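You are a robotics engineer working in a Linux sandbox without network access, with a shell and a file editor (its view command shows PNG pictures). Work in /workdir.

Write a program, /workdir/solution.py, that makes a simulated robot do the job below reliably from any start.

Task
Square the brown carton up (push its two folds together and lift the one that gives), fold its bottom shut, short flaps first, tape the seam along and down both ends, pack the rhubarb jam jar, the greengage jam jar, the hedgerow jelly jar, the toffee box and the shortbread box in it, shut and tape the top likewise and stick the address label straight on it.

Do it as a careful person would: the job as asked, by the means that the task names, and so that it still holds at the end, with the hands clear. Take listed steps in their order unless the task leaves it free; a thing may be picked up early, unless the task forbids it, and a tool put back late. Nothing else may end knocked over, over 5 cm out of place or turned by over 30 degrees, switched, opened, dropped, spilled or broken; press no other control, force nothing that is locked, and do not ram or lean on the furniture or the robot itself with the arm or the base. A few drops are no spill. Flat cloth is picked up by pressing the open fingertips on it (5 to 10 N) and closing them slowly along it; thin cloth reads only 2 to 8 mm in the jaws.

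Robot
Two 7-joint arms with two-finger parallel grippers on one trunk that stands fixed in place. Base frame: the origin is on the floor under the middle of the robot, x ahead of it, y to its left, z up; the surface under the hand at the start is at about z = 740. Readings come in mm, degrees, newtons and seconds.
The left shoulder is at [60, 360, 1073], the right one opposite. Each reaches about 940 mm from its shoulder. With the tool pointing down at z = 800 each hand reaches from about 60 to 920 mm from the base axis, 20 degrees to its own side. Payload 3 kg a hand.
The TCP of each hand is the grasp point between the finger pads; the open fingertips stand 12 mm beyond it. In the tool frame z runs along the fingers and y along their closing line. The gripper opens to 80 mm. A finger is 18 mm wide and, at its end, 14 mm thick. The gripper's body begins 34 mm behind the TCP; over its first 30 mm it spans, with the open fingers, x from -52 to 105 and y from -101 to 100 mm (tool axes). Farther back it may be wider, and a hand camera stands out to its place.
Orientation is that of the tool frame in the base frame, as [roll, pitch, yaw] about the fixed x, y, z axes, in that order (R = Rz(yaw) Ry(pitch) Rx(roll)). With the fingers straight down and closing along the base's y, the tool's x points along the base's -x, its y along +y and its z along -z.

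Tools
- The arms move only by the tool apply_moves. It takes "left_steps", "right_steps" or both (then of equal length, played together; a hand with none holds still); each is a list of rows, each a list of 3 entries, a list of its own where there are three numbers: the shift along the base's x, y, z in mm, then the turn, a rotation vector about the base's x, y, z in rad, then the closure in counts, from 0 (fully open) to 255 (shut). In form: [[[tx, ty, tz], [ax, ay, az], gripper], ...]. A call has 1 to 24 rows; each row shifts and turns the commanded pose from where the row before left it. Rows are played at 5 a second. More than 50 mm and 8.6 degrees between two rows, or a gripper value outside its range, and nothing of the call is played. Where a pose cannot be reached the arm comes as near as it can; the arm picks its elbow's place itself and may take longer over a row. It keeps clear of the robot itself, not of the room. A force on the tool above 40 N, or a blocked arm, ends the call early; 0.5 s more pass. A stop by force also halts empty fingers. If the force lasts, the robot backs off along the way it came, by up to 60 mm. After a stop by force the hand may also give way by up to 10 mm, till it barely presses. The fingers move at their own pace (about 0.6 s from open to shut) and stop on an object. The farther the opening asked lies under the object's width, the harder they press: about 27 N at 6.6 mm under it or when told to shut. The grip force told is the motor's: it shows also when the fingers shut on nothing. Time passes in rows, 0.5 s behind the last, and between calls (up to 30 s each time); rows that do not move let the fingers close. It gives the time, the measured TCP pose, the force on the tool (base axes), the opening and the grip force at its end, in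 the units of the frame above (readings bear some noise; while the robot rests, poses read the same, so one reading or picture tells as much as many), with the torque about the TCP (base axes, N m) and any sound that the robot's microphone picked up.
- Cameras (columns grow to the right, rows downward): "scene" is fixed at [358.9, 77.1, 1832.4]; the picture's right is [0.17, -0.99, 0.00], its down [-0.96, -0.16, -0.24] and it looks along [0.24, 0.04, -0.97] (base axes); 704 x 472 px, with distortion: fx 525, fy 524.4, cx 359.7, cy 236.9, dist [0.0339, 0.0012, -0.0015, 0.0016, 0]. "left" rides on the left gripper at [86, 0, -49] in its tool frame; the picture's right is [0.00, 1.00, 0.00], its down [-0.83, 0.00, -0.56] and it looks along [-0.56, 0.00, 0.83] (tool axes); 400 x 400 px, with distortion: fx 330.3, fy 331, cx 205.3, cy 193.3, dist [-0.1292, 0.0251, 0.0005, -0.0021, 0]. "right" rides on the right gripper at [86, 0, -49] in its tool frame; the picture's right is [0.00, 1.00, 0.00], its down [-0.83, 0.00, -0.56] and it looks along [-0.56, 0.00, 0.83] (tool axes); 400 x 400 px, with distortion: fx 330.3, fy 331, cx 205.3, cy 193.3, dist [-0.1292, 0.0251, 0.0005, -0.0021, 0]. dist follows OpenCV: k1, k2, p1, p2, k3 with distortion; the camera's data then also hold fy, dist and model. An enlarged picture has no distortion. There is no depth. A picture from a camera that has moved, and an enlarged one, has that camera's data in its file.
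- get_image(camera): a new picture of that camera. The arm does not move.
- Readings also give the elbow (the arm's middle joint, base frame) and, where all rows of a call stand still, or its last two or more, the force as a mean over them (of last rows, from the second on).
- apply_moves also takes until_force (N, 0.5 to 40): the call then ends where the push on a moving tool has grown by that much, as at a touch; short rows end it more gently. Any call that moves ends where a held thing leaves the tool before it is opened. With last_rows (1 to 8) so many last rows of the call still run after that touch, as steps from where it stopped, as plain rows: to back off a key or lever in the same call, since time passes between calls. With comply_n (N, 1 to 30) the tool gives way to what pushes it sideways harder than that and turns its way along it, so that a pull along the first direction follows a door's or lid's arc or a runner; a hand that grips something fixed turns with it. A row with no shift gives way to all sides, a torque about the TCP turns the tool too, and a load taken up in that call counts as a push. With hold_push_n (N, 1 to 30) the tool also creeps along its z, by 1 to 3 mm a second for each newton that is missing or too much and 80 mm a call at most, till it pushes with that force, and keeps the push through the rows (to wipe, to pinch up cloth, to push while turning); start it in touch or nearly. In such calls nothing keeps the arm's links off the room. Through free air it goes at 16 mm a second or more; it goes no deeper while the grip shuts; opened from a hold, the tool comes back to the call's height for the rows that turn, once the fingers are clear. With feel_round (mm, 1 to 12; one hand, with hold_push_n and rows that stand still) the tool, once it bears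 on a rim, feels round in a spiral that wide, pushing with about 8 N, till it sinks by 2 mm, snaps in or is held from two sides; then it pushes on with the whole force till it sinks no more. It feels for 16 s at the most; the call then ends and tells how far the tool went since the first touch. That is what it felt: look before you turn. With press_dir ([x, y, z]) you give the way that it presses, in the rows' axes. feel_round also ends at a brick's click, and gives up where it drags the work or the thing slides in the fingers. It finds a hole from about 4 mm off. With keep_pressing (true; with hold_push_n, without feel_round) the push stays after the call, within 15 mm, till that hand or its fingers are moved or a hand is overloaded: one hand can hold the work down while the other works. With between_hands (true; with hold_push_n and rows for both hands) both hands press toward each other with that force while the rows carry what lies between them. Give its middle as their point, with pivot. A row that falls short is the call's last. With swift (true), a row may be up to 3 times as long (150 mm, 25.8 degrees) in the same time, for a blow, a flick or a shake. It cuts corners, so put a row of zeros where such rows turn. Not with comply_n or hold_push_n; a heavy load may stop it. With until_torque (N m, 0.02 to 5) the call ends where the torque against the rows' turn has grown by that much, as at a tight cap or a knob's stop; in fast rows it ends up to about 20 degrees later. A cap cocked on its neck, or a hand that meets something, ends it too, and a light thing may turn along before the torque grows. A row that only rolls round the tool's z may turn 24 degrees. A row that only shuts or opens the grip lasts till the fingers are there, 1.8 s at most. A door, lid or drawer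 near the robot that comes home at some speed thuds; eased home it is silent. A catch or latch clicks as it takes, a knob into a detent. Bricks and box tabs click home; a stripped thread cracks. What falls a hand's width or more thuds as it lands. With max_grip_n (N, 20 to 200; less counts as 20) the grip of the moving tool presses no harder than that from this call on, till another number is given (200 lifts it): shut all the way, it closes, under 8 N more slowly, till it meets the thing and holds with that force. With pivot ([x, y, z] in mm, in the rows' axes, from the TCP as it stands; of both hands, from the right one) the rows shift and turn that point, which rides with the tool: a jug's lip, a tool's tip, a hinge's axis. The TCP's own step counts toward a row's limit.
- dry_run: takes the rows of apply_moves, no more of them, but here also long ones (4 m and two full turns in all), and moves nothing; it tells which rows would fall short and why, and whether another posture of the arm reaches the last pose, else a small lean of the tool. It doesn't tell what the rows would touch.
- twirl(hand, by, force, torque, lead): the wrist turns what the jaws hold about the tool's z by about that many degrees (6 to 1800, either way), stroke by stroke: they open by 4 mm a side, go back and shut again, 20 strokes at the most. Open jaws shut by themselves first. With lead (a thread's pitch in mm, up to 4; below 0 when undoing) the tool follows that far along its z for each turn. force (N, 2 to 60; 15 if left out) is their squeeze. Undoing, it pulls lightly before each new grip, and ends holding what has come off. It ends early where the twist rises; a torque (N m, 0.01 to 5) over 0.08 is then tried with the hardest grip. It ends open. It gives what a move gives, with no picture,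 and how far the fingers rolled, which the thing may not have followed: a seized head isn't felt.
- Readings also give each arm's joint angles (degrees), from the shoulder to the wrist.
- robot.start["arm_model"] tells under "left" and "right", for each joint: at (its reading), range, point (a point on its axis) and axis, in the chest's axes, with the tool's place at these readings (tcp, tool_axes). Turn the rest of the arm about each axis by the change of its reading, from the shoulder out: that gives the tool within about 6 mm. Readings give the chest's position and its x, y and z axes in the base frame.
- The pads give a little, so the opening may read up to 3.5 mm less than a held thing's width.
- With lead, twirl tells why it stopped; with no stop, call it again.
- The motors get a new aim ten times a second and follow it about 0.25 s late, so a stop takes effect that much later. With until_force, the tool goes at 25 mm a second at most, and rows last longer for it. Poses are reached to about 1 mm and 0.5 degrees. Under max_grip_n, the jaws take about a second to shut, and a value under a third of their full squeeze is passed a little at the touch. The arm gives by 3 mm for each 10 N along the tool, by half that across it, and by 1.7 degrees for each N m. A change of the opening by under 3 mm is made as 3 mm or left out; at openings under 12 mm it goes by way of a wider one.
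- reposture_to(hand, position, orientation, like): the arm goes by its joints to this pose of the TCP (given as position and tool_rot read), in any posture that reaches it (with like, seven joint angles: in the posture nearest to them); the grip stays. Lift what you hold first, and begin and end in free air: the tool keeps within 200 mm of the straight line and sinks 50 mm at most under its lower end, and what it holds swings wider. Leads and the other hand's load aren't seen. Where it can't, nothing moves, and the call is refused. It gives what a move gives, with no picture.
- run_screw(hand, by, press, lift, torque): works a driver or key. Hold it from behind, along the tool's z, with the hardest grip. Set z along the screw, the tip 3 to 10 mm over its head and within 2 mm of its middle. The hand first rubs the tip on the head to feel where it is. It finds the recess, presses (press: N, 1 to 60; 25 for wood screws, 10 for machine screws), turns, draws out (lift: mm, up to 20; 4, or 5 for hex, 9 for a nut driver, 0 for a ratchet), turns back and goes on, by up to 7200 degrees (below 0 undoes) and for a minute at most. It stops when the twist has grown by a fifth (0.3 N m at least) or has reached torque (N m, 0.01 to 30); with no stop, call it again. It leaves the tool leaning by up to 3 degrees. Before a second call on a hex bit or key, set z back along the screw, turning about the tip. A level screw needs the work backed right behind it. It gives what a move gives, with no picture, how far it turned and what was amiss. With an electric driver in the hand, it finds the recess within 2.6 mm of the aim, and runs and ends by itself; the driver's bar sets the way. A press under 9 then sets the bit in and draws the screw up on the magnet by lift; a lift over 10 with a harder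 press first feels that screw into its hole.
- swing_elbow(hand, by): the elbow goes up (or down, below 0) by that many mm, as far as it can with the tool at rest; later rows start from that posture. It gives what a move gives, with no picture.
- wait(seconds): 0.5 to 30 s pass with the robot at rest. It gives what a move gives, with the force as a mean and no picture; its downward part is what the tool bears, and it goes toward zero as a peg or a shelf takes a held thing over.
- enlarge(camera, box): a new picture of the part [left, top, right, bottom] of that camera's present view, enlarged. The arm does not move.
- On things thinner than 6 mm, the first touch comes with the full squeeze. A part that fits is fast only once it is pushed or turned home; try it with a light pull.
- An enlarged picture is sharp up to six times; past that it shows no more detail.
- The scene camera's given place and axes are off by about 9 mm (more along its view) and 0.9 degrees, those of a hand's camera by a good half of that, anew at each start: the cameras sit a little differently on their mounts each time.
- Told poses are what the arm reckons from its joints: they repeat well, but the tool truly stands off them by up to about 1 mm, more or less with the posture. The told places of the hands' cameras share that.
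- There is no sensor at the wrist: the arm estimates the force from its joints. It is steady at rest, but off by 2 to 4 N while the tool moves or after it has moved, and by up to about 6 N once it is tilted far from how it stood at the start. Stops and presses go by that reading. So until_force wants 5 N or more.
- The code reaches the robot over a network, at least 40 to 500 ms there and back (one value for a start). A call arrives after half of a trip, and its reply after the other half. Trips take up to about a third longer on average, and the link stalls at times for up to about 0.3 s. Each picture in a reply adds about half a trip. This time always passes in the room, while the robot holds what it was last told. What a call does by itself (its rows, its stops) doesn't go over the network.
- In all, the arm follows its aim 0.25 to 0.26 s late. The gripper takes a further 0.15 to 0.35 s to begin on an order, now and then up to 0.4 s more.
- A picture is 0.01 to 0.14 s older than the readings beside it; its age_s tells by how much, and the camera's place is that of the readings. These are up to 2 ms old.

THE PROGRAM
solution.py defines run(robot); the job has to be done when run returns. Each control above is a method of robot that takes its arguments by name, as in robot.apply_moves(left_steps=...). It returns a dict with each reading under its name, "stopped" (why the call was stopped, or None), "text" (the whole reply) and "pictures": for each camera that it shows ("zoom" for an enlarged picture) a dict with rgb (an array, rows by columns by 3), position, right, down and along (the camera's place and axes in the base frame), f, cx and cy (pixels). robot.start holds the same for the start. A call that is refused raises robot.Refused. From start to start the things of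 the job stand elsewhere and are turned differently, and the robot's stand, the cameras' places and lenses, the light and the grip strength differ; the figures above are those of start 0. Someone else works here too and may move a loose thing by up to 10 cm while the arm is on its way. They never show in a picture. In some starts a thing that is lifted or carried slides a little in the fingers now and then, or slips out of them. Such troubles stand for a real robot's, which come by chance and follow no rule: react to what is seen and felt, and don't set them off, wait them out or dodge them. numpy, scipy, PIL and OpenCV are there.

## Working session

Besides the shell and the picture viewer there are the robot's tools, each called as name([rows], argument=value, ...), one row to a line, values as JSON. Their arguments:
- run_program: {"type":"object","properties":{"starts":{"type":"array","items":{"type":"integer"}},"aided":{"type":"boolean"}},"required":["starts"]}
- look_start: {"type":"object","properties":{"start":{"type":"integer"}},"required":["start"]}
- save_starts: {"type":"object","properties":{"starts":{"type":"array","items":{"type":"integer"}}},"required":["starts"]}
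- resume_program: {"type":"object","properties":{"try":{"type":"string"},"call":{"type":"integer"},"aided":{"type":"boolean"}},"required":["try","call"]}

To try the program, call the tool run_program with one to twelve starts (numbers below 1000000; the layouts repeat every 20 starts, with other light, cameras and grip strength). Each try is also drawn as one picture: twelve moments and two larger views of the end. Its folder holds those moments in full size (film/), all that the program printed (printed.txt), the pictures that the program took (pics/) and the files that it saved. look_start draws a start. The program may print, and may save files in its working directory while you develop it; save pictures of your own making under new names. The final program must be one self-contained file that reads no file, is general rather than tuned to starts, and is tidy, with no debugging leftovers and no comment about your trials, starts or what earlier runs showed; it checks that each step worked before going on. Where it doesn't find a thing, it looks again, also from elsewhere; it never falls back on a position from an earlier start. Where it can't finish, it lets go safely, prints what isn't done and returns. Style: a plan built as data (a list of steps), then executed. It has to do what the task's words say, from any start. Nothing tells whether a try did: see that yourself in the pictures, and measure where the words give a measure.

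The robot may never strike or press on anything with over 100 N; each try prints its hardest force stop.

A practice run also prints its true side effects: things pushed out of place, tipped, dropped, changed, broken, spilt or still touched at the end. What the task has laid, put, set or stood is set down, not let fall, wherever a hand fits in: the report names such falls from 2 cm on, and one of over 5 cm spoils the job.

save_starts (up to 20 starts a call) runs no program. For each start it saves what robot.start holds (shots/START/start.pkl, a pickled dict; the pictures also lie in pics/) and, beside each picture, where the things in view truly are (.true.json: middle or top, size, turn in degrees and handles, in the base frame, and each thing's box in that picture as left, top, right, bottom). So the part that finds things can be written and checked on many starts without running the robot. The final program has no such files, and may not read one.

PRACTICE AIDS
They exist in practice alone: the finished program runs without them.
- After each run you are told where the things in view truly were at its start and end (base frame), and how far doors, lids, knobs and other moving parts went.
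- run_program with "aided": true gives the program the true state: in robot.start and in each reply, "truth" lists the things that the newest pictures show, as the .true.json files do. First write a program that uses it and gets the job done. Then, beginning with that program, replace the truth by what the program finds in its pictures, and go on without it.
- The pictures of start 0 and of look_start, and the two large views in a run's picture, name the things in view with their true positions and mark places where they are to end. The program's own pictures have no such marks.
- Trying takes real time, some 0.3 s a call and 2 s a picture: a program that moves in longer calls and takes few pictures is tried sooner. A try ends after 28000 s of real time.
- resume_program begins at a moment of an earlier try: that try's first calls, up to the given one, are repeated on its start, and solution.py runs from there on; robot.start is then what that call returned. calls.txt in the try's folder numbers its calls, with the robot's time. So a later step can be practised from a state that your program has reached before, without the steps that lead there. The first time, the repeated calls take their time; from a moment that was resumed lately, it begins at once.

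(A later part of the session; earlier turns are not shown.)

```bash
cd /workdir && cat src/10_head.py src/20_things.py src/40_arms.py
```

```text
"""Make up a flat carton, pack five goods in it, tape it shut and label it.

All things are found with the two hand cameras, which are first calibrated on the
outline of the flat carton. Lengths are in mm, angles in degrees, forces in N.
Heights count from the table top, and a *place* is (x, y, yaw) on the table.
"""
import contextlib
import itertools
from collections import namedtuple

import cv2
import numpy as np
from scipy.optimize import least_squares
from scipy.spatial import cKDTree
from scipy.spatial.transform import Rotation

# ------------------------------------------------------------------ geometry

X, Y, Z = np.eye(3)
TABLE = 740.0 * Z                           # the table top over the floor
HANDS = ("left", "right")
SIDE = {"left": 1, "right": -1}


class Trouble(Exception):
    """A step did not work."""


def unit(v):
    return np.asarray(v, float) / np.linalg.norm(v)


def turn(axis, degrees):
    return Rotation.from_rotvec(unit(axis) * np.radians(degrees)).as_matrix()


def sin(degrees):
    return np.sin(np.radians(degrees))


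def cos(degrees):
    return np.cos(np.radians(degrees))


def wrap(angle, period=360):
    return (angle + period / 2) % period - period / 2


def frame(z, x=None, y=None):
    """Tool axes from the fingers' direction and a hint for one other axis."""
    z = unit(z)
    y = unit(np.cross(z, x)) if y is None else unit(y - z * np.dot(y, z))
    return np.column_stack([np.cross(y, z), y, z])


def down(yaw=0.0):
    """Fingers straight down; at yaw 0 they close along y and the camera faces outward."""
    return turn(Z, yaw) @ frame(-Z, x=-X)


def world(place, points):
    """Points given in the frame of a place, in the base frame."""
    return np.asarray(points, float) @ turn(Z, place[2]).T + [place[0], place[1], 0]


def beside(place, left):
    """The place that lies this far to the left of a place."""
    return np.array([*world(place, left * Y)[:2], place[2]])


def local(place, points):
    return (np.asarray(points, float) - [place[0], place[1], 0]) @ turn(Z, place[2])


def lattice(*axes):
    """All combinations of the given coordinates, one per row."""
    grids = np.meshgrid(*axes, indexing="ij")
    return np.column_stack([g.ravel() for g in grids]).astype(float)


def span(low, high, step):
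    return np.linspace(low, high, int(round(abs(high - low) / step)) + 1)


def ring(radius, heights, centre=(0, 0), count=24):
    angles, z = lattice(np.arange(count) * 360 / count, heights).T
    return np.column_stack([centre[0] + radius * cos(angles), centre[1] + radius * sin(angles), z])


def border(half_x, half_y, height, step=15):
    """Points round a level rectangle."""
    return np.vstack([lattice(span(-half_x, half_x, step), [-half_y, half_y], [height]),
                      lattice([-half_x, half_x], span(-half_y, half_y, step), [height])])


# ------------------------------------------------------------------ the things

# The carton: half sizes to the middle of the walls and to their outsides.
CARD, FLAP, WALL = 3.5, 80.0, 101.0
HALF_L, HALF_W = 117.0, 81.7
OUTER_L, OUTER_W = 118.5, 83.5
TUBE = 131.0                                # half length of the open tube
BOTTOM_UP, UPRIGHT = 182.0, 103.0           # height of the long flaps' hinges in either stance
SHORT_DROP = 4.0                            # the short flaps' hinges lie this much lower
FEEDER = 75.0                               # height of the label's feeder

# colour: what it looks like; solids: convex parts as corner lists, for any extra parameters;
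# rim: outline edges count from this height up; on, off: points that show the colour or not;
# yaws: the turns worth trying; extras: what the extra parameters are expected to be.
Shape = namedtuple("Shape", "colour solids rim on off yaws extras", defaults=[()])


def flat_carton():
    """The flat carton round its middle; the long wall of the lower layer is on the left."""
    solids = [lattice([-TUBE, TUBE], [-31.5, 191.5], [0, 3.5]),
              lattice([-TUBE, TUBE], [-191, 31.5], [9, 12.5]),
              lattice([-127.5, 127.5], [38.5, 191.5], [6.5, 10]),
              lattice([-127.5, 127.5], [-191, -38.5], [2.5, 6]),
              lattice([-50, 50], [-195, 195], [3, 10])]
    on = np.vstack([border(120, 185, 10, 30), border(60, 100, 10, 60)])
    return Shape("card", lambda: solids, 0, on, border(142, 206, 10, 30), span(-90, 85, 5))


def lying_tube(expected):
    """The opened carton round the middle of its lower wall; the parameter is the angle of the short walls."""
    def upper_wall(angle):
        return np.array([0, -2 * HALF_W * cos(angle), 2 * HALF_W * sin(angle) + CARD / 2])

    def solids(angle):
        top = upper_wall(angle)
        edges = [lattice([-127, 127], [side * 115.5, side * OUTER_L], [0]) for side in (1, -1)]
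        wall = lattice([-TUBE, TUBE], [-112.5, 112.5], [-CARD / 2, CARD / 2])
        return [wall + CARD / 2 * Z, wall + top] + [np.vstack([edge + 6 * Z, edge + top - 4 * Z]) for edge in edges]

    top = upper_wall(expected)
    on = np.vstack([border(120, 104, 0, 30) + top, border(120, 104, 3, 30)])
    return Shape("card", solids, 0, on, border(160, 145 - top[1] / 2, 0, 30) + top * [0, 0.5, 1], span(-30, 30, 5), [expected])


def standing_carton(hinge, angles):
    """The carton with its upper flaps (far, near, left, right) folded inward by these angles."""
    def solids(*flaps):
        parts = [lattice([-OUTER_L, OUTER_L], [-OUTER_W, OUTER_W], [3, hinge - 2])]
        hinges = [(X, HALF_L, 77.5, hinge - SHORT_DROP), (-X, HALF_L, 77.5, hinge - SHORT_DROP),
                  (Y, HALF_W, 112.5, hinge), (-Y, HALF_W, 112.5, hinge)]
        for (out, half, width, height), angle in zip(hinges, flaps):
            axes = np.array([Z * cos(angle) - out * sin(angle), np.cross(Z, out), out * cos(angle) + Z * sin(angle)])
            parts.append(lattice([0, FLAP], [-width, width], [-CARD / 2, CARD / 2]) @ axes + out * half + Z * height)
        return parts
    on = np.vstack([border(110, 75, 8, 30), border(110, 75, hinge - 5, 30)]
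                   + [0.85 * part + 0.15 * part.mean(0) for part in solids(*angles)[1:]])
    return Shape("card", solids, 0, on, border(220, 190, hinge, 40), span(-30, 30, 5), angles)


def jar():
    on = np.vstack([ring(19, [62], count=12), ring(9, [62], count=4)])
    return Shape("gold", lambda: [ring(22.7, [52, 62])], 61, on, ring(32, [62], count=16), [0])


def packet(colour, half, height):
    solid = lattice([-half, half], [-20, 20], [0, height])
    on = lattice(span(5 - half, half - 5, 10), [-14, -6, 6, 14], [height])
    return Shape(colour, lambda: [solid], height - 1, on, border(half + 7, 27, height), span(-90, 80, 10))


def tape_gun():
    """The gun on its side: x runs along the handle to the nose, the roll lies toward +y."""
    solids = [lattice([-152, -21], [-26.5, -5.5], [12, 46]), ring(38, [54, 55], (38.5, 11))]
    on = np.vstack([lattice(span(-145, -30, 8), [-16], [46]), ring(28, [55], (38.5, 11), 16)])
    off = np.vstack([lattice(span(-145, -30, 16), [-40, 8], [46]), ring(47, [55], (38.5, 11), 16)])
    return Shape("red", lambda: solids, 0, on, off, span(-180, 174, 6))


def address_label(height):
    solid = lattice([-57, 57], [-38, 38], [height])
    return Shape("white", lambda: [solid], 0, border(53, 34, height, 8), border(62, 43, height, 8), span(-24, 24, 3))


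def label_feeder():
    """The feeder, known by the dark top that shows round the label; the origin is the label's middle."""
    on = np.vstack([lattice(span(-20, 75, 12), [-50, 50], [FEEDER]), lattice([66, 78], span(-48, 48, 12), [FEEDER])])
    off = np.vstack([lattice(span(-50, 50, 12), [-33, 0, 33], [FEEDER]), lattice([98], span(-60, 60, 15), [FEEDER])])
    return Shape("dark", None, 0, on, off, span(-30, 30, 6))


def leaflet():
    """The leaning leaflet, known by its drawings; the origin is the middle of its front edge."""
    def sheet(points):
        return np.array([[up * cos(63), across, up * sin(63)] for across, up in points])
    drawings = [(y + dy, 48 + up) for y in (102, -103) for dy, up in ((-28, 0), (28, 0), (0, 24))]
    drawings += [(y + dy, 140) for y in (150, 50, -50) for dy in (-18, 18)]
    drawings += [(y, 228) for y in (150, 50, -50, -150)]
    paper = [(y, 45) for y in (-190, -170, -35, 0, 35, 170, 190)] + [(y, 140) for y in (-180, -150, -120)]
    paper += [(y, up) for y in (-100, 0, 100) for up in (0, 98, 185)]
    return Shape("ink", None, 0, sheet(drawings), sheet(paper), span(-24, 24, 3))


# tint: the colour of a jar's jam; half: half length; width: what the fingers span; slot: its place in
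# the carton; offset: how far off its middle a box is taken, so that the finger goes between two jars.
Good = namedtuple("Good", "name shape tint height half width slot offset")
GOODS = [Good("rhubarb jam jar", jar(), (0.36, -0.04), 62, 25, 50, (-66, 24), 0),
         Good("greengage jam jar", jar(), (-0.05, 0.30), 62, 25, 50, (66, 24), 0),
         Good("hedgerow jelly jar", jar(), (0.06, -0.03), 62, 25, 50, (0, 24), 0),
         Good("toffee box", packet("blue", 30, 60), None, 60, 30, 40, (-40, -28), 7),
         Good("shortbread box", packet("yellow", 40, 55), None, 55, 40, 40, (40, -28), 7)]


# ------------------------------------------------------------------ the arms

Pose = namedtuple("Pose", "p R opening")
SHUT, OPEN = 0, 80
CAMERA, CAMERA_SLOPE = np.array([86.0, 0, -49]), 34.1


class Slipped(Trouble):
    """The held thing has left the fingers."""


class Touched(Trouble):
    """A guarded move has met something."""


def at(place, pose):
    """A pose given in the frame of a place, in the base frame."""
    return Pose(world(place, pose.p), turn(Z, place[2]) @ pose.R, pose.opening)


def moved(pose, shift):
    return pose._replace(p=pose.p + shift)


def backed(pose, distance):
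    return moved(pose, -distance * pose.R[:, 2])


def raised(pose, height):
    return moved(pose, Z * max(height - pose.p[2], 0))


def opened(pose, opening):
    return pose._replace(opening=opening)


def camera_pose(target, azimuth, slope, distance):
    """The hand camera looks at the target toward the azimuth, by the slope off straight down."""
    along = turn(Z, azimuth) @ [sin(slope), 0, -cos(slope)]
    R = turn(Z, azimuth) @ turn(Y, CAMERA_SLOPE - slope) @ down()
    return Pose(target - distance * along - R @ CAMERA, R, OPEN)


def aside(hand):
    """A pose high over the hand's own side of the table."""
    return Pose(np.array([450.0, SIDE[hand] * 400, 370]), down(-45 * SIDE[hand]), OPEN)


def heading(hand, pose):
    """The yaw of a hand that points roughly down, counted within the range of its wrist."""
    middle = -45 * SIDE[hand]
    return middle + wrap(np.degrees(np.arctan2(-pose.R[1, 0], -pose.R[0, 0])) - middle)


def reachable(hand, pose, spare=3):
    """Whether the arm reaches a pose that points roughly down, with this much to spare."""
    x, y, z = backed(pose, 210).p + TABLE - [60, 360 * SIDE[hand], 1073]
    roll = SIDE[hand] * (heading(hand, pose) - np.degrees(np.arctan2(y, x)))
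    return abs(np.hypot(np.hypot(x, y) - 88, z) - 450) < 253 - spare and abs(roll + 45) < 148 - spare


def clearance(pose, points, load=None):
    """The room between the points and a hand that comes in along its fingers, with its load (radius, depth)."""
    x, y, z = ((points - pose.p) @ pose.R).T
    half = pose.opening / 2
    parts = [(-9, 9, half + 17, 12), (-10, 10, half + 22, 4), (-13, 13, half + 27, -9),
             (-28, 28, 101, -34), (-52, 110, 18, -44), (-70, 70, 70, -110)]
    if load:
        parts.append((-load[0], load[0], load[0], load[1]))
    return min(np.max([low - x, x - high, np.abs(y) - wide, z - front], axis=0).min()
               for low, high, wide, front in parts)


class Arms:
    """Moves the hands through lists of poses and keeps track of what each was last told."""

    def __init__(self, robot):
        self.robot, self.reading, self.sounds = robot, dict(robot.start), []
        self.aim = {hand: self.measured(hand) for hand in HANDS}
        self.gains, self.mount_error = {}, {hand: np.zeros(6) for hand in HANDS}

    def measured(self, hand):
        R = Rotation.from_euler("xyz", self.reading[hand + "_tool_rot"], True).as_matrix()
        return Pose(self.reading[hand + "_position"] - TABLE, R, self.reading[hand + "_grip_width"])

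    def force(self, hand):
        return np.array(self.reading[hand + "_ft_force"])

    def call(self, control, **arguments):
        try:
            reply = getattr(self.robot, control)(**arguments)
        except self.robot.Refused as refusal:
            raise Trouble(f"{control} was refused: {refusal}")
        self.reading.update(reply)
        self.sounds += [line for line in reply["text"].splitlines() if line.startswith("heard")]
        return reply

    def settle(self, hands):
        """Take the measured poses as the commanded ones, as the robot does after a stop."""
        for hand in hands:
            self.aim[hand] = opened(self.measured(hand), self.aim[hand].opening)

    def move(self, place=(0, 0, 0), left=(), right=(), step=40, sweep=7, rest=0, **options):
        """Play both paths, given in the frame of the place, together: step and sweep are per row."""
        paths = {hand: [at(place, pose) for pose in path] for hand, path in zip(HANDS, (left, right)) if path}
        tracks = {hand: [self.aim[hand]] for hand in paths}
        for index in range(max(map(len, paths.values()))):
            legs = {hand: (tracks[hand][-1], path[min(index, len(path) - 1)]) for hand, path in paths.items()}
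            turns = {hand: Rotation.from_matrix(b.R @ a.R.T).as_rotvec() for hand, (a, b) in legs.items()}
            count = int(np.ceil(max(max(np.linalg.norm(b.p - a.p) / step, 1e-3,
                                        np.degrees(np.linalg.norm(turns[hand])) / sweep)
                                    for hand, (a, b) in legs.items())))
            for hand, (a, b) in legs.items():
                tracks[hand] += [Pose(a.p + (b.p - a.p) * k, Rotation.from_rotvec(turns[hand] * k).as_matrix() @ a.R,
                                      b.opening) for k in np.arange(1, count + 1) / count]
        tracks = {hand: track + track[-1:] * rest for hand, track in tracks.items()}
        for first in range(0, max(map(len, tracks.values())) - 1, 24):
            self.play({hand: track[first:first + 25] for hand, track in tracks.items()}, options)

    def play(self, tracks, options):
        rows = {hand + "_steps": [[(b.p - a.p).tolist(), Rotation.from_matrix(b.R @ a.R.T).as_rotvec().tolist(),
                                   int(np.clip(round(255 * (1 - b.opening / OPEN)), 0, 255))]
                                  for a, b in zip(track, track[1:])] for hand, track in tracks.items()}
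        reply = self.call("apply_moves", **rows, **options)
        self.aim.update({hand: track[-1] for hand, track in tracks.items()})
        if reply["stopped"]:
            self.settle(HANDS)
            reason = reply["stopped"].split(";")[0]
            raise (Slipped if "left the tool" in reason else Touched if "as was asked" in reason else Trouble)(reason)
        if "out of reach" in reply["text"]:
            self.settle(tracks)
            raise Trouble("a hand fell short of its aim")

    def drive(self, hand, path, place=(0, 0, 0), **options):
        self.move(place, **{hand: path}, **options)

    def both(self, place, pose_of, values, **options):
        """Move both hands through pose_of(side, value) for each of the values."""
        self.move(place, *([pose_of(SIDE[hand], value) for value in values] for hand in HANDS), **options)

    def grip(self, hand, opening, **options):
        self.drive(hand, [opened(self.aim[hand], opening)], **options)
        return self.measured(hand).opening

    def set_down(self, hand, pose):
        """Lower a held thing to the pose, or till it meets the table if it has slid in the fingers."""
        with contextlib.suppress(Touched):
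            self.drive(hand, [opened(pose, SHUT)], until_force=10)

    def route(self, hand, goal, height):
        """A way up to the height, across, turning the way that the wrist can, and down to the goal."""
        a, b = raised(self.aim[hand], height), raised(goal, height)
        half_turn = (heading(hand, b) - heading(hand, a)) / 2
        tilt = Rotation.from_matrix(b.R @ (turn(Z, 2 * half_turn) @ a.R).T).as_rotvec()
        R = turn(Z, -half_turn) @ Rotation.from_rotvec(tilt / 2).as_matrix() @ turn(Z, 2 * half_turn) @ a.R
        return [a, Pose((a.p + b.p) / 2, R, b.opening), b, goal]

    def travel(self, height, place=(0, 0, 0), **goals):
        self.move(**{hand: self.route(hand, at(place, goal), height) for hand, goal in goals.items()})

    def reposture(self, hand, pose, like=None):
        """Go to a pose in free air with the joints like these, or else with the elbow in its ordinary place."""
        self.call("reposture_to", hand=hand, position=(pose.p + TABLE).tolist(),
                  orientation=Rotation.from_matrix(pose.R).as_euler("xyz", True).tolist(),
                  like=like or [0, 0, 0, 130, 0, 50, float(SIDE[hand] * heading(hand, pose))])
        self.settle([hand])

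    def wait(self, seconds):
        self.call("wait", seconds=seconds)

    def look(self, hand):
        picture = self.call("get_image", camera=hand)["pictures"][hand]
        if hand not in self.gains:
            self.gains[hand] = white_balance(picture["rgb"])
        tool = self.measured(hand)
        return View(hand, picture, tool, tool.opening, self.gains[hand], self.mount_error)
```

```bash
cd /workdir && cat src/50_find.py src/55_goods.py src/80_plan.py
```

```text
# ------------------------------------------------------------------ finding the things

# A thing in a hand: the pose in which it was taken, and the place that is kept for it.
Held = namedtuple("Held", "hand pose place")


class Job:
    """What is known about the table and the things on it."""

    def __init__(self, robot):
        self.arms = Arms(robot)
        self.views = []                     # the latest pictures of the whole table or of the carton
        self.front = self.left_edge = None
        self.carton = self.gun = self.label = self.leaflet = None
        self.goods = {}                     # name: place, for the goods that are still on the table
        self.squaring_spot = self.taping_spot = None
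        self.gun_home = None
        self.anchor = None                  # the pose in which the left hand keeps the flaps shut
        self.held = None


def require(condition, complaint):
    if not condition:
        raise Trouble(complaint)


def apart(a, b):
    return np.linalg.norm(np.asarray(a)[..., :2] - np.asarray(b)[..., :2], axis=-1)


def table_spots(job, right, left, step):
    """Spots on the table, between these distances from its left edge."""
    return lattice(span(job.front + 10, job.front + 560, step), span(job.left_edge - right, job.left_edge - left, step))


def overlook(job, spread):
    """Four pictures from high over the table, with the cameras this far to either side."""
    views = []
    for slope, x, z in ((13, 360, 660), (30, 440, 590)):
        job.arms.travel(300, **{hand: camera_pose([x, SIDE[hand] * spread, z], 0, slope, 0) for hand in HANDS})
        views += [job.arms.look(hand) for hand in HANDS]
    return views


def survey(job, attempt):
    """Find the table's edges and, roughly, the flat carton."""
    job.views += overlook(job, (250, 320, 200)[attempt])
    edges = table_edges(job.views)
    require(edges, "the table is not in sight")
    job.front, job.left_edge = edges
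    job.carton, score = search(job.views, flat_carton(), table_spots(job, 750, 200, 12))
    require(score > 0.6, "the flat carton is not in sight")


def calibrate(job, attempt):
    """Find how the hand cameras sit on their mounts, from several views of the flat carton."""
    arms, views = job.arms, []
    wide = {hand: Pose(np.array([450.0, SIDE[hand] * 450, 410]), down(), OPEN) for hand in HANDS}
    for hand in HANDS:
        arms.reposture(hand, wide[hand])
    for hand in HANDS:
        for azimuth, slope in ((0, 19), (-90, 22), (70, 9)):
            pose = camera_pose(world(job.carton, 5 * Z), SIDE[hand] * (azimuth - 20 * attempt), slope, 380 / cos(slope))
            arms.travel(330, **{hand: pose})
            views.append(arms.look(hand))
        arms.travel(330, **{hand: wide[hand]})
    guess = search(views, flat_carton(), around(job.carton, 120, 10))[0]
    values, quality = fit(views + job.views, flat_carton(), guess, [30, 30, 10], (16, 10, 5, 2.5, 2.5), calibrate=True)
    job.carton = values[:3]
    require(quality[:len(views)].min() > 0.5, "the carton's outline does not match in all views")
    arms.mount_error.update(zip(HANDS, values[3:].reshape(2, 6)))


def find_things(job, attempt):
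    """Find the other things in the survey's pictures and choose where to work on the carton."""
    if attempt:
        job.views += overlook(job, (250, 330, 190)[attempt])

    def find(name, shape, spots):
        place, score = search(job.views, shape, spots)
        require(score > 0.5, f"the {name} is not in sight")
        return place

    job.gun = find("tape gun", tape_gun(), table_spots(job, 950, 550, 10))
    guess = find("label", label_feeder(), table_spots(job, 975, 800, 8))
    job.label = fit(job.views, address_label(FEEDER), guess, [15, 15, 6])[0]
    job.leaflet = find("leaflet", leaflet(), table_spots(job, 750, 200, 8) + [200, 0])
    spots = table_spots(job, 700, 10, 7)
    for good in GOODS[::-1]:
        job.goods[good.name] = find(good.name, good.shape, spots)
        spots = spots[apart(spots, job.goods[good.name]) > 48]
    y = job.gun[1] + 424
    job.squaring_spot = np.array([np.clip(job.front + 165, 500, 600), y - 80, 0])
    job.taping_spot = np.array([max(np.clip(job.leaflet[0] - 245, 500, 540), job.front + 114),
                                max(min(y + 25, 110), job.gun[1] + 300), 0])


def vantages(hand, target, slope, distance):
    """Reachable camera poses from three sides of the target, the handiest first."""
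    poses = [camera_pose(target, SIDE[hand] * azimuth, slope, distance) for azimuth in (-30, -120, 45, -75, -170, 5)]
    return [pose for pose in poses if reachable(hand, pose)][:3]


def pinpoint(job, hand, name, shape, last, free=lambda spots: spots):
    """Find a loose thing near its last place: first from where the hand is, then from higher up."""
    views = []
    for pose in [None] + vantages(hand, world(last, 40 * Z), 25, 430):
        if pose:
            job.arms.travel(280, **{hand: pose})
        views.append(job.arms.look(hand))
        near = np.add(last[2], [yaw for yaw in shape.yaws if abs(yaw) < 15])
        for spots, yaws in ((around(last, 24, 3), near), (around(last, 220 if pose else 120, 6), shape.yaws)):
            guess, score = search(views[-1:], shape, free(spots), yaws)
            if score > 0.45:
                place, quality = fit(views[-1:], shape, guess, [10, 10, 8 if len(shape.yaws) > 1 else 0.01])
                if quality[0] > 0.45:
                    return place, views[-1]
    raise Trouble(f"the {name} is not to be found")


def locate_carton(job, *shapes, hands=HANDS, proper=lambda: True, complaint="the carton is not as it should be"):
    """Find the carton in one of these shapes near its last place, from more sides till it looks proper.

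    Returns the extra parameters of the shape that matches best.
    """
    arms, job.views = job.arms, []
    target = world(job.carton, Z * np.vstack(shapes[0].solids(*shapes[0].extras))[:, 2].max() / 2)

    def fits(shape):
        found = search(job.views, shape, around(job.carton, 112, 8), job.carton[2] + shape.yaws)[0]
        spread = [15, 15, 6] + [12] * len(shape.extras)
        return [fit(job.views, shape, [*guess, *shape.extras], spread, (16, 10, 5, 2.5)) for guess in (job.carton, found)]

    arms.move(**{hand: [raised(arms.aim[hand], 2 * target[2] + 110)] for hand in hands})
    for azimuth in (65, 105, 35):
        for hand in hands:
            arms.reposture(hand, camera_pose(target, -SIDE[hand] * azimuth, 44, 480))
            arms.grip(hand, OPEN)
            job.views.append(arms.look(hand))
        if len(job.views) > 1:
            values, quality = max(itertools.chain(*map(fits, shapes)), key=lambda result: result[1].mean())
            if quality.mean() > 0.25 + 0.12 * len(hands):
                job.carton = values[:3]
                if proper():
                    return values[3:]
    raise Trouble(complaint)


# ------------------------------------------------------------------ the goods

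GRIP_DEPTH = 7                              # how far under its top a good is taken
FLOOR = 7                                   # the carton's floor over the table
TILTS = (0, 15, -15, 25, -25)
SPREAD_FLAPS = (-28, -28, -84, -84)


def rim(good):
    return ring(good.half, [good.height]) if good.tint else border(good.half, good.width / 2, good.height, 8)


def obstacles(job, goods, carton=None, margin=15):
    """Points round the leaflet, on those of the goods that are on the table, and on the carton that stands open."""
    half = 210 + margin
    up, across = lattice(span(0, 300, 15), span(-half, half, 15)).T
    points = [world(job.leaflet, np.column_stack([up * cos(63) - margin, across, up * sin(63)])),
              world(job.leaflet, lattice(span(130, 200, 15), [-half, half], span(0, 270, 15)))]
    points += [world(job.goods[good.name], rim(good)) for good in goods if good.name in job.goods]
    if carton is not None:
        points.append(world(carton, np.vstack([border(120, 165, 112), border(158, 82, 175), border(120, 85, 50)])))
    return np.vstack(points)


def others(good):
    return [other for other in GOODS if other is not good]


def later(good):
    """The goods that are packed after this one."""
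    return GOODS[GOODS.index(good) + 1:]


def holding(good, place, R):
    """The pose of the hand round a good at a place."""
    ahead = unit(R[:, 0] * [1, 1, 0])
    return Pose(world(place, Z * (good.height - GRIP_DEPTH)) + good.offset * ahead, R, good.width + 18)


def grasps(good, place, points, tilts=TILTS, room=3):
    """All reachable grasps of a good at a place that keep this room to the points."""
    yaws = span(-180, 75, 15) if good.tint else place[2] + np.array([0, 180])
    poses = [holding(good, place, down(yaw) @ turn(Y, tilt)) for yaw in yaws for tilt in tilts]
    return [pose for pose in poses if reachable("left", pose, room) and reachable("left", backed(pose, 105), room)
            and clearance(pose, points) > room]


def choose_grasp(job, good, carton=None, liked=-45):
    """A grasp that is as upright as may be, roomy and near the liked yaw, or None; at a pinch, close to the leaflet."""
    for margin in (15, 5, -5, -20):
        points = obstacles(job, others(good), carton, margin)
        poses = grasps(good, job.goods[good.name], points)
        if poses:
            return max(poses, key=lambda grasp: min(clearance(grasp, points), 12) - 400 * grasp.R[2, 2]
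                       - abs(heading("left", grasp) - liked) / 200)
    return None


def carry(job, goal, points, load=None):
    """Take the left hand to the goal at the lowest height that leaves room all the way."""
    for height in span(80 if load else 140, 380, 15):
        way = job.arms.route("left", goal, height)[:3]
        poses = [Pose(a.p + (b.p - a.p) * k, (a if k < 0.5 else b).R, OPEN)
                 for a, b in zip(way, way[1:]) for k in span(0, 1, 1 / 16)]
        if min(clearance(pose, points, load) for pose in poses) > 14:
            break
    job.arms.travel(height, left=goal)


def inspect(job, good, carton=None, liked=-45):
    """Hover over a good till it is seen under the hand; returns the grasp and the picture."""
    taken = np.array([place[:2] for name, place in job.goods.items() if name != good.name]).reshape(-1, 1, 2)
    for _ in range(4):
        last, grasp = job.goods[good.name], choose_grasp(job, good, carton, liked)
        require(grasp, f"there is no room to take the {good.name}")
        carry(job, backed(grasp, 105), obstacles(job, GOODS, carton))
        place, view = pinpoint(job, "left", good.name, good.shape, last,
                               lambda spots: spots[(apart(spots, taken) > 38).all(0)])
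        job.goods[good.name] = place
        if apart(place, last) < 15 and abs(wrap(place[2] - last[2], 180)) < 15:
            return choose_grasp(job, good, carton, heading("left", grasp)) or grasp, view
    raise Trouble(f"the {good.name} does not stay in its place")


def jam_tint(view, place):
    """The colour of a jar's side just under its lid, as log(red / green) and log(green / blue)."""
    toward = view.origin[:2] - place[:2]
    angles, z = lattice(np.degrees(np.arctan2(toward[1], toward[0])) + span(-40, 40, 10), [40, 44, 48]).T
    pixels = view.project(world([*place[:2], 0], np.column_stack([25 * cos(angles), 25 * sin(angles), z])))
    logs = np.log(pick(view.image, pixels) + 4)
    return np.median(logs[:, :2] - logs[:, 1:], axis=0)


def name_goods(job, attempt):
    """Look at each good from close by and tell the jars apart by their jam."""
    job.arms.reposture("right", aside("right"))
    views = {good.name: inspect(job, good)[1] for good in GOODS}
    jars = [good for good in GOODS if good.tint]
    seen = [(job.goods[good.name], jam_tint(views[good.name], job.goods[good.name])) for good in jars]
    best = min(itertools.permutations(seen),
               key=lambda order: sum(np.sum((tint - good.tint) ** 2) for good, (_, tint) in zip(jars, order)))
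    job.goods.update({good.name: place for good, (place, _) in zip(jars, best)})


def take(job, good, grasp, points):
    """Close the left hand on a good."""
    arms = job.arms
    carry(job, backed(grasp, 45), points)
    try:
        arms.drive("left", [grasp], until_force=12)
        require(abs(arms.grip("left", SHUT) - good.width + 2) < 6, f"the {good.name} is not between the fingers")
    except Trouble:
        arms.drive("left", [opened(arms.aim["left"], grasp.opening), backed(grasp, 105)], step=15)
        raise
    job.held = Held("left", grasp, job.goods[good.name])


def bring(job, good, goal, points):
    carry(job, goal, points, (np.hypot(good.half + good.offset, good.width / 2), good.height - GRIP_DEPTH))
    if job.arms.measured("left").opening < good.width - 8:
        raise Slipped(f"the {good.name} has slipped out")


def in_the_way(job, points, margin=0):
    """Whether any of the points (last axis but one) lies where the carton or a hand will pass low."""
    busy = False
    for spot, half, left in ((job.squaring_spot, 165, 215), (job.squaring_spot, 112, 318), (job.squaring_spot, 30, 355),
                             (job.taping_spot, 190, 150), (job.taping_spot, 125, 215)):
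        busy |= (np.abs(points[..., 0] - spot[0]) < half + margin) & (points[..., 1] < spot[1] + left + margin)
    for k in span(0, 1, 0.2):
        seen = np.abs(local(job.carton + (job.squaring_spot - job.carton) * k, points))
        busy |= (seen[..., 0] < TUBE + 10 + margin) & (seen[..., 1] < 205 + margin)
    return busy.any(-1)


def must_move(job, good):
    """Whether a good stands in the way, or so that it cannot be taken when its turn comes."""
    place = job.goods[good.name]
    return (in_the_way(job, world(place, rim(good)))
            or not grasps(good, place, obstacles(job, later(good), job.taping_spot), [0]))


def parking_place(job, good, grasp):
    """The nearest free place that leaves every good a grasp for its turn, and the pose to set this one down."""
    here = job.goods[good.name]
    staying = [other for other in others(good) if not must_move(job, other)]
    needs = [grasps(other, job.goods[other.name], obstacles(job, staying))
             for other in others(good) if other not in staying]
    needs += [grasps(other, job.goods[other.name],
                     obstacles(job, [one for one in later(other) if one is not good], job.taping_spot), [0])
              for other in staying if good in later(other)]
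    now, then = obstacles(job, others(good)), obstacles(job, later(good), job.taping_spot)
    spots = lattice(span(job.front + 20, 880, 6), span(job.left_edge - 620, job.left_edge - 20, 6), [0])
    neighbours, places = cKDTree(now[:, :2]), []
    for yaw in [here[2]] if good.tint else [here[2], 0, 90]:
        rims = spots[:, None] + world((0, 0, yaw), rim(good))
        free = ((rims[..., 0] > job.front).all(1) & (rims[..., 1] < job.left_edge).all(1)
                & ~in_the_way(job, rims, 5) & (neighbours.query(rims[..., :2])[0].min(1) > 14))
        places += [spot + [0, 0, yaw] for spot in spots[free]]
    for place in sorted(places, key=lambda place: apart(place, here)):
        if (all(any(clearance(pose, world(place, rim(good))) > 8 for pose in need) for need in needs if need)
                and grasps(good, place, then, [0], 8)):
            for twist in (0, 45, -45, 90, -90, 135, -135, 180) if good.tint else place[2] - here[2] + span(0, 180, 180):
                goal = holding(good, place, turn(Z, twist) @ grasp.R)
                if reachable("left", goal) and reachable("left", raised(goal, 150)) and clearance(goal, now) > 6:
                    return place, opened(goal, SHUT)
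    raise Trouble(f"there is no free place for the {good.name}")


def set_aside(job, good):
    """Move a good to a parking place."""
    arms = job.arms
    grasp = inspect(job, good)[0]
    place, goal = parking_place(job, good, grasp)
    take(job, good, grasp, obstacles(job, GOODS))
    bring(job, good, moved(goal, 20 * Z), obstacles(job, others(good)))
    arms.set_down("left", moved(goal, Z / 2))
    job.goods[good.name], job.held = place, None
    arms.grip("left", grasp.opening)
    arms.drive("left", [backed(arms.aim["left"], 60)], step=20)
    inspect(job, good, liked=heading("left", goal))


def clear_work_spot(job, attempt):
    """Set aside the goods that stand where the carton and the hands will go, or that are hard to take."""
    for _ in range(3 * len(GOODS)):
        waiting = [good for good in GOODS if must_move(job, good)]
        if not waiting:
            return
        free = [good for good in GOODS if choose_grasp(job, good)]
        require(free, "none of the goods can be taken")
        spots = np.array([job.goods[good.name] for good in waiting])
        set_aside(job, min(free, key=lambda good: (apart(spots, job.goods[good.name]).min(), -job.goods[good.name][1])))
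    raise Trouble("the goods do not stay out of the way")


def slot_place(job, good):
    return np.array([*world(job.carton, [*good.slot, 0])[:2], job.carton[2]])


def pack(job, attempt, good):
    """Set a good down in its slot, with the hand's camera toward the middle of the carton."""
    arms = job.arms
    yaw = job.carton[2] - (180 if good.slot[0] < 0 else 0)
    take(job, good, inspect(job, good, job.carton, liked=yaw)[0], obstacles(job, GOODS, job.carton))
    goal = opened(holding(good, slot_place(job, good), down(yaw)), SHUT)
    bring(job, good, raised(goal, 200), obstacles(job, later(good), job.carton))
    with contextlib.suppress(Slipped):
        arms.drive("left", [raised(goal, 135)], step=20)
        arms.drive("left", [raised(goal, 72)], until_force=15)
    del job.goods[good.name]
    job.held = None
    arms.grip("left", good.width + 5)
    arms.drive("left", [raised(arms.aim["left"], 245)], step=20)
    arms.grip("left", OPEN)
    view = arms.look("left")
    shape = good.shape._replace(on=good.shape.on + FLOOR * Z, off=good.shape.off + FLOOR * Z)
    require(search([view], shape, around(slot_place(job, good), 15, 3), [job.carton[2]])[1] > 0.3,
            f"the {good.name} is not in its slot")


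# ------------------------------------------------------------------ the plan

def clear_hands(job, attempt=0):
    """Lift both hands away from the work."""
    job.arms.travel(330, **{hand: aside(hand) for hand in HANDS})


# tries: how often a step may fail; back: how many steps before it the work is then taken up again.
Step = namedtuple("Step", "name action tries arguments back", defaults=(3, (), 0))
PLAN = [Step("survey the table", survey),
        Step("calibrate the cameras", calibrate),
        Step("find the things", find_things),
        Step("tell the goods apart", name_goods),
        Step("clear the work spot", clear_work_spot, 10),
        Step("slide the carton to the work spot", slide_carton),
        Step("square the carton up", square_up, 6),
        Step("stand it bottom up", stand_bottom_up),
        Step("fold the short bottom flaps", fold_short_bottom_flaps),
        Step("swing the seam into line", swing_carton),
        Step("fold the long bottom flaps", fold_long_bottom_flaps),
        Step("tape the bottom", tape_seam, 6, [BOTTOM_UP]),
        Step("put the tape gun back", put_gun_back, 6, [BOTTOM_UP]),
        Step("check the bottom tape", check_tape, 3, [BOTTOM_UP], 2),
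        Step("turn the carton upright", turn_upright),
        Step("spread the top flaps", spread_flaps),
        *(Step(f"pack the {good.name}", pack, 6, [good]) for good in GOODS),
        Step("fold the short top flaps", fold_short_top_flaps),
        Step("fold the long top flaps", fold_long_top_flaps),
        Step("tape the top", tape_seam, 6, [UPRIGHT]),
        Step("put the tape gun back", put_gun_back, 6, [UPRIGHT]),
        Step("check the top tape", check_tape, 3, [UPRIGHT], 2),
        Step("peel the label off", peel_label),
        Step("lay the label on", lay_label),
        Step("press the label down", press_label),
        Step("check the label", check_label, 2),
        Step("clear the hands", clear_hands)]


def free_hand(job, trouble):
    """After trouble, put a held thing back where it was taken, or note where it has fallen."""
    arms, (hand, pose, place) = job.arms, job.held
    if isinstance(trouble, Slipped) or arms.measured(hand).opening < 10:
        place[:2] += (arms.aim[hand].p - pose.p)[:2]
        job.held = None
    elif hand == "right":
        withdraw_gun(job)
    arms.drive(hand, [raised(arms.aim[hand], 330)], step=30)
    arms.reposture(hand, raised(pose, 300))
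    if job.held:
        arms.drive(hand, [opened(moved(pose, 40 * Z), SHUT)], step=30)
        arms.set_down(hand, moved(pose, Z))
        job.held = None
    arms.grip(hand, pose.opening)
    arms.drive(hand, [raised(arms.aim[hand], 200)], step=20)


def perform(job, step, attempt):
    """Try a step once; returns whether it worked."""
    try:
        step.action(job, attempt, *step.arguments)
        return True
    except Trouble as trouble:
        print(f"{step.name}: {trouble}")
        for _ in range(3):
            if job.held:
                with contextlib.suppress(Trouble):
                    free_hand(job, trouble)
        return False


def give_up(job, steps):
    """Set down what is still held, lift the hands away and tell which steps are left."""
    with contextlib.suppress(Trouble):
        if job.held:
            hand, here = job.held.hand, job.arms.aim[job.held.hand]
            job.arms.set_down(hand, moved(here, (job.held.pose.p - here.p) * Z))
            job.arms.grip(hand, job.held.pose.opening)
        clear_hands(job)
    print("Not done: " + "; ".join(step.name for step in steps))


def run(robot):
    job, index, failures = Job(robot), 0, [0] * len(PLAN)
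    while index < len(PLAN):
        step = PLAN[index]
        if perform(job, step, failures[index]):
            index += 1
            continue
        failures[index] += 1
        if failures[index] == step.tries or job.held:
            return give_up(job, PLAN[index:])
        index -= step.back
    print("The carton is packed, taped and labelled.")
```

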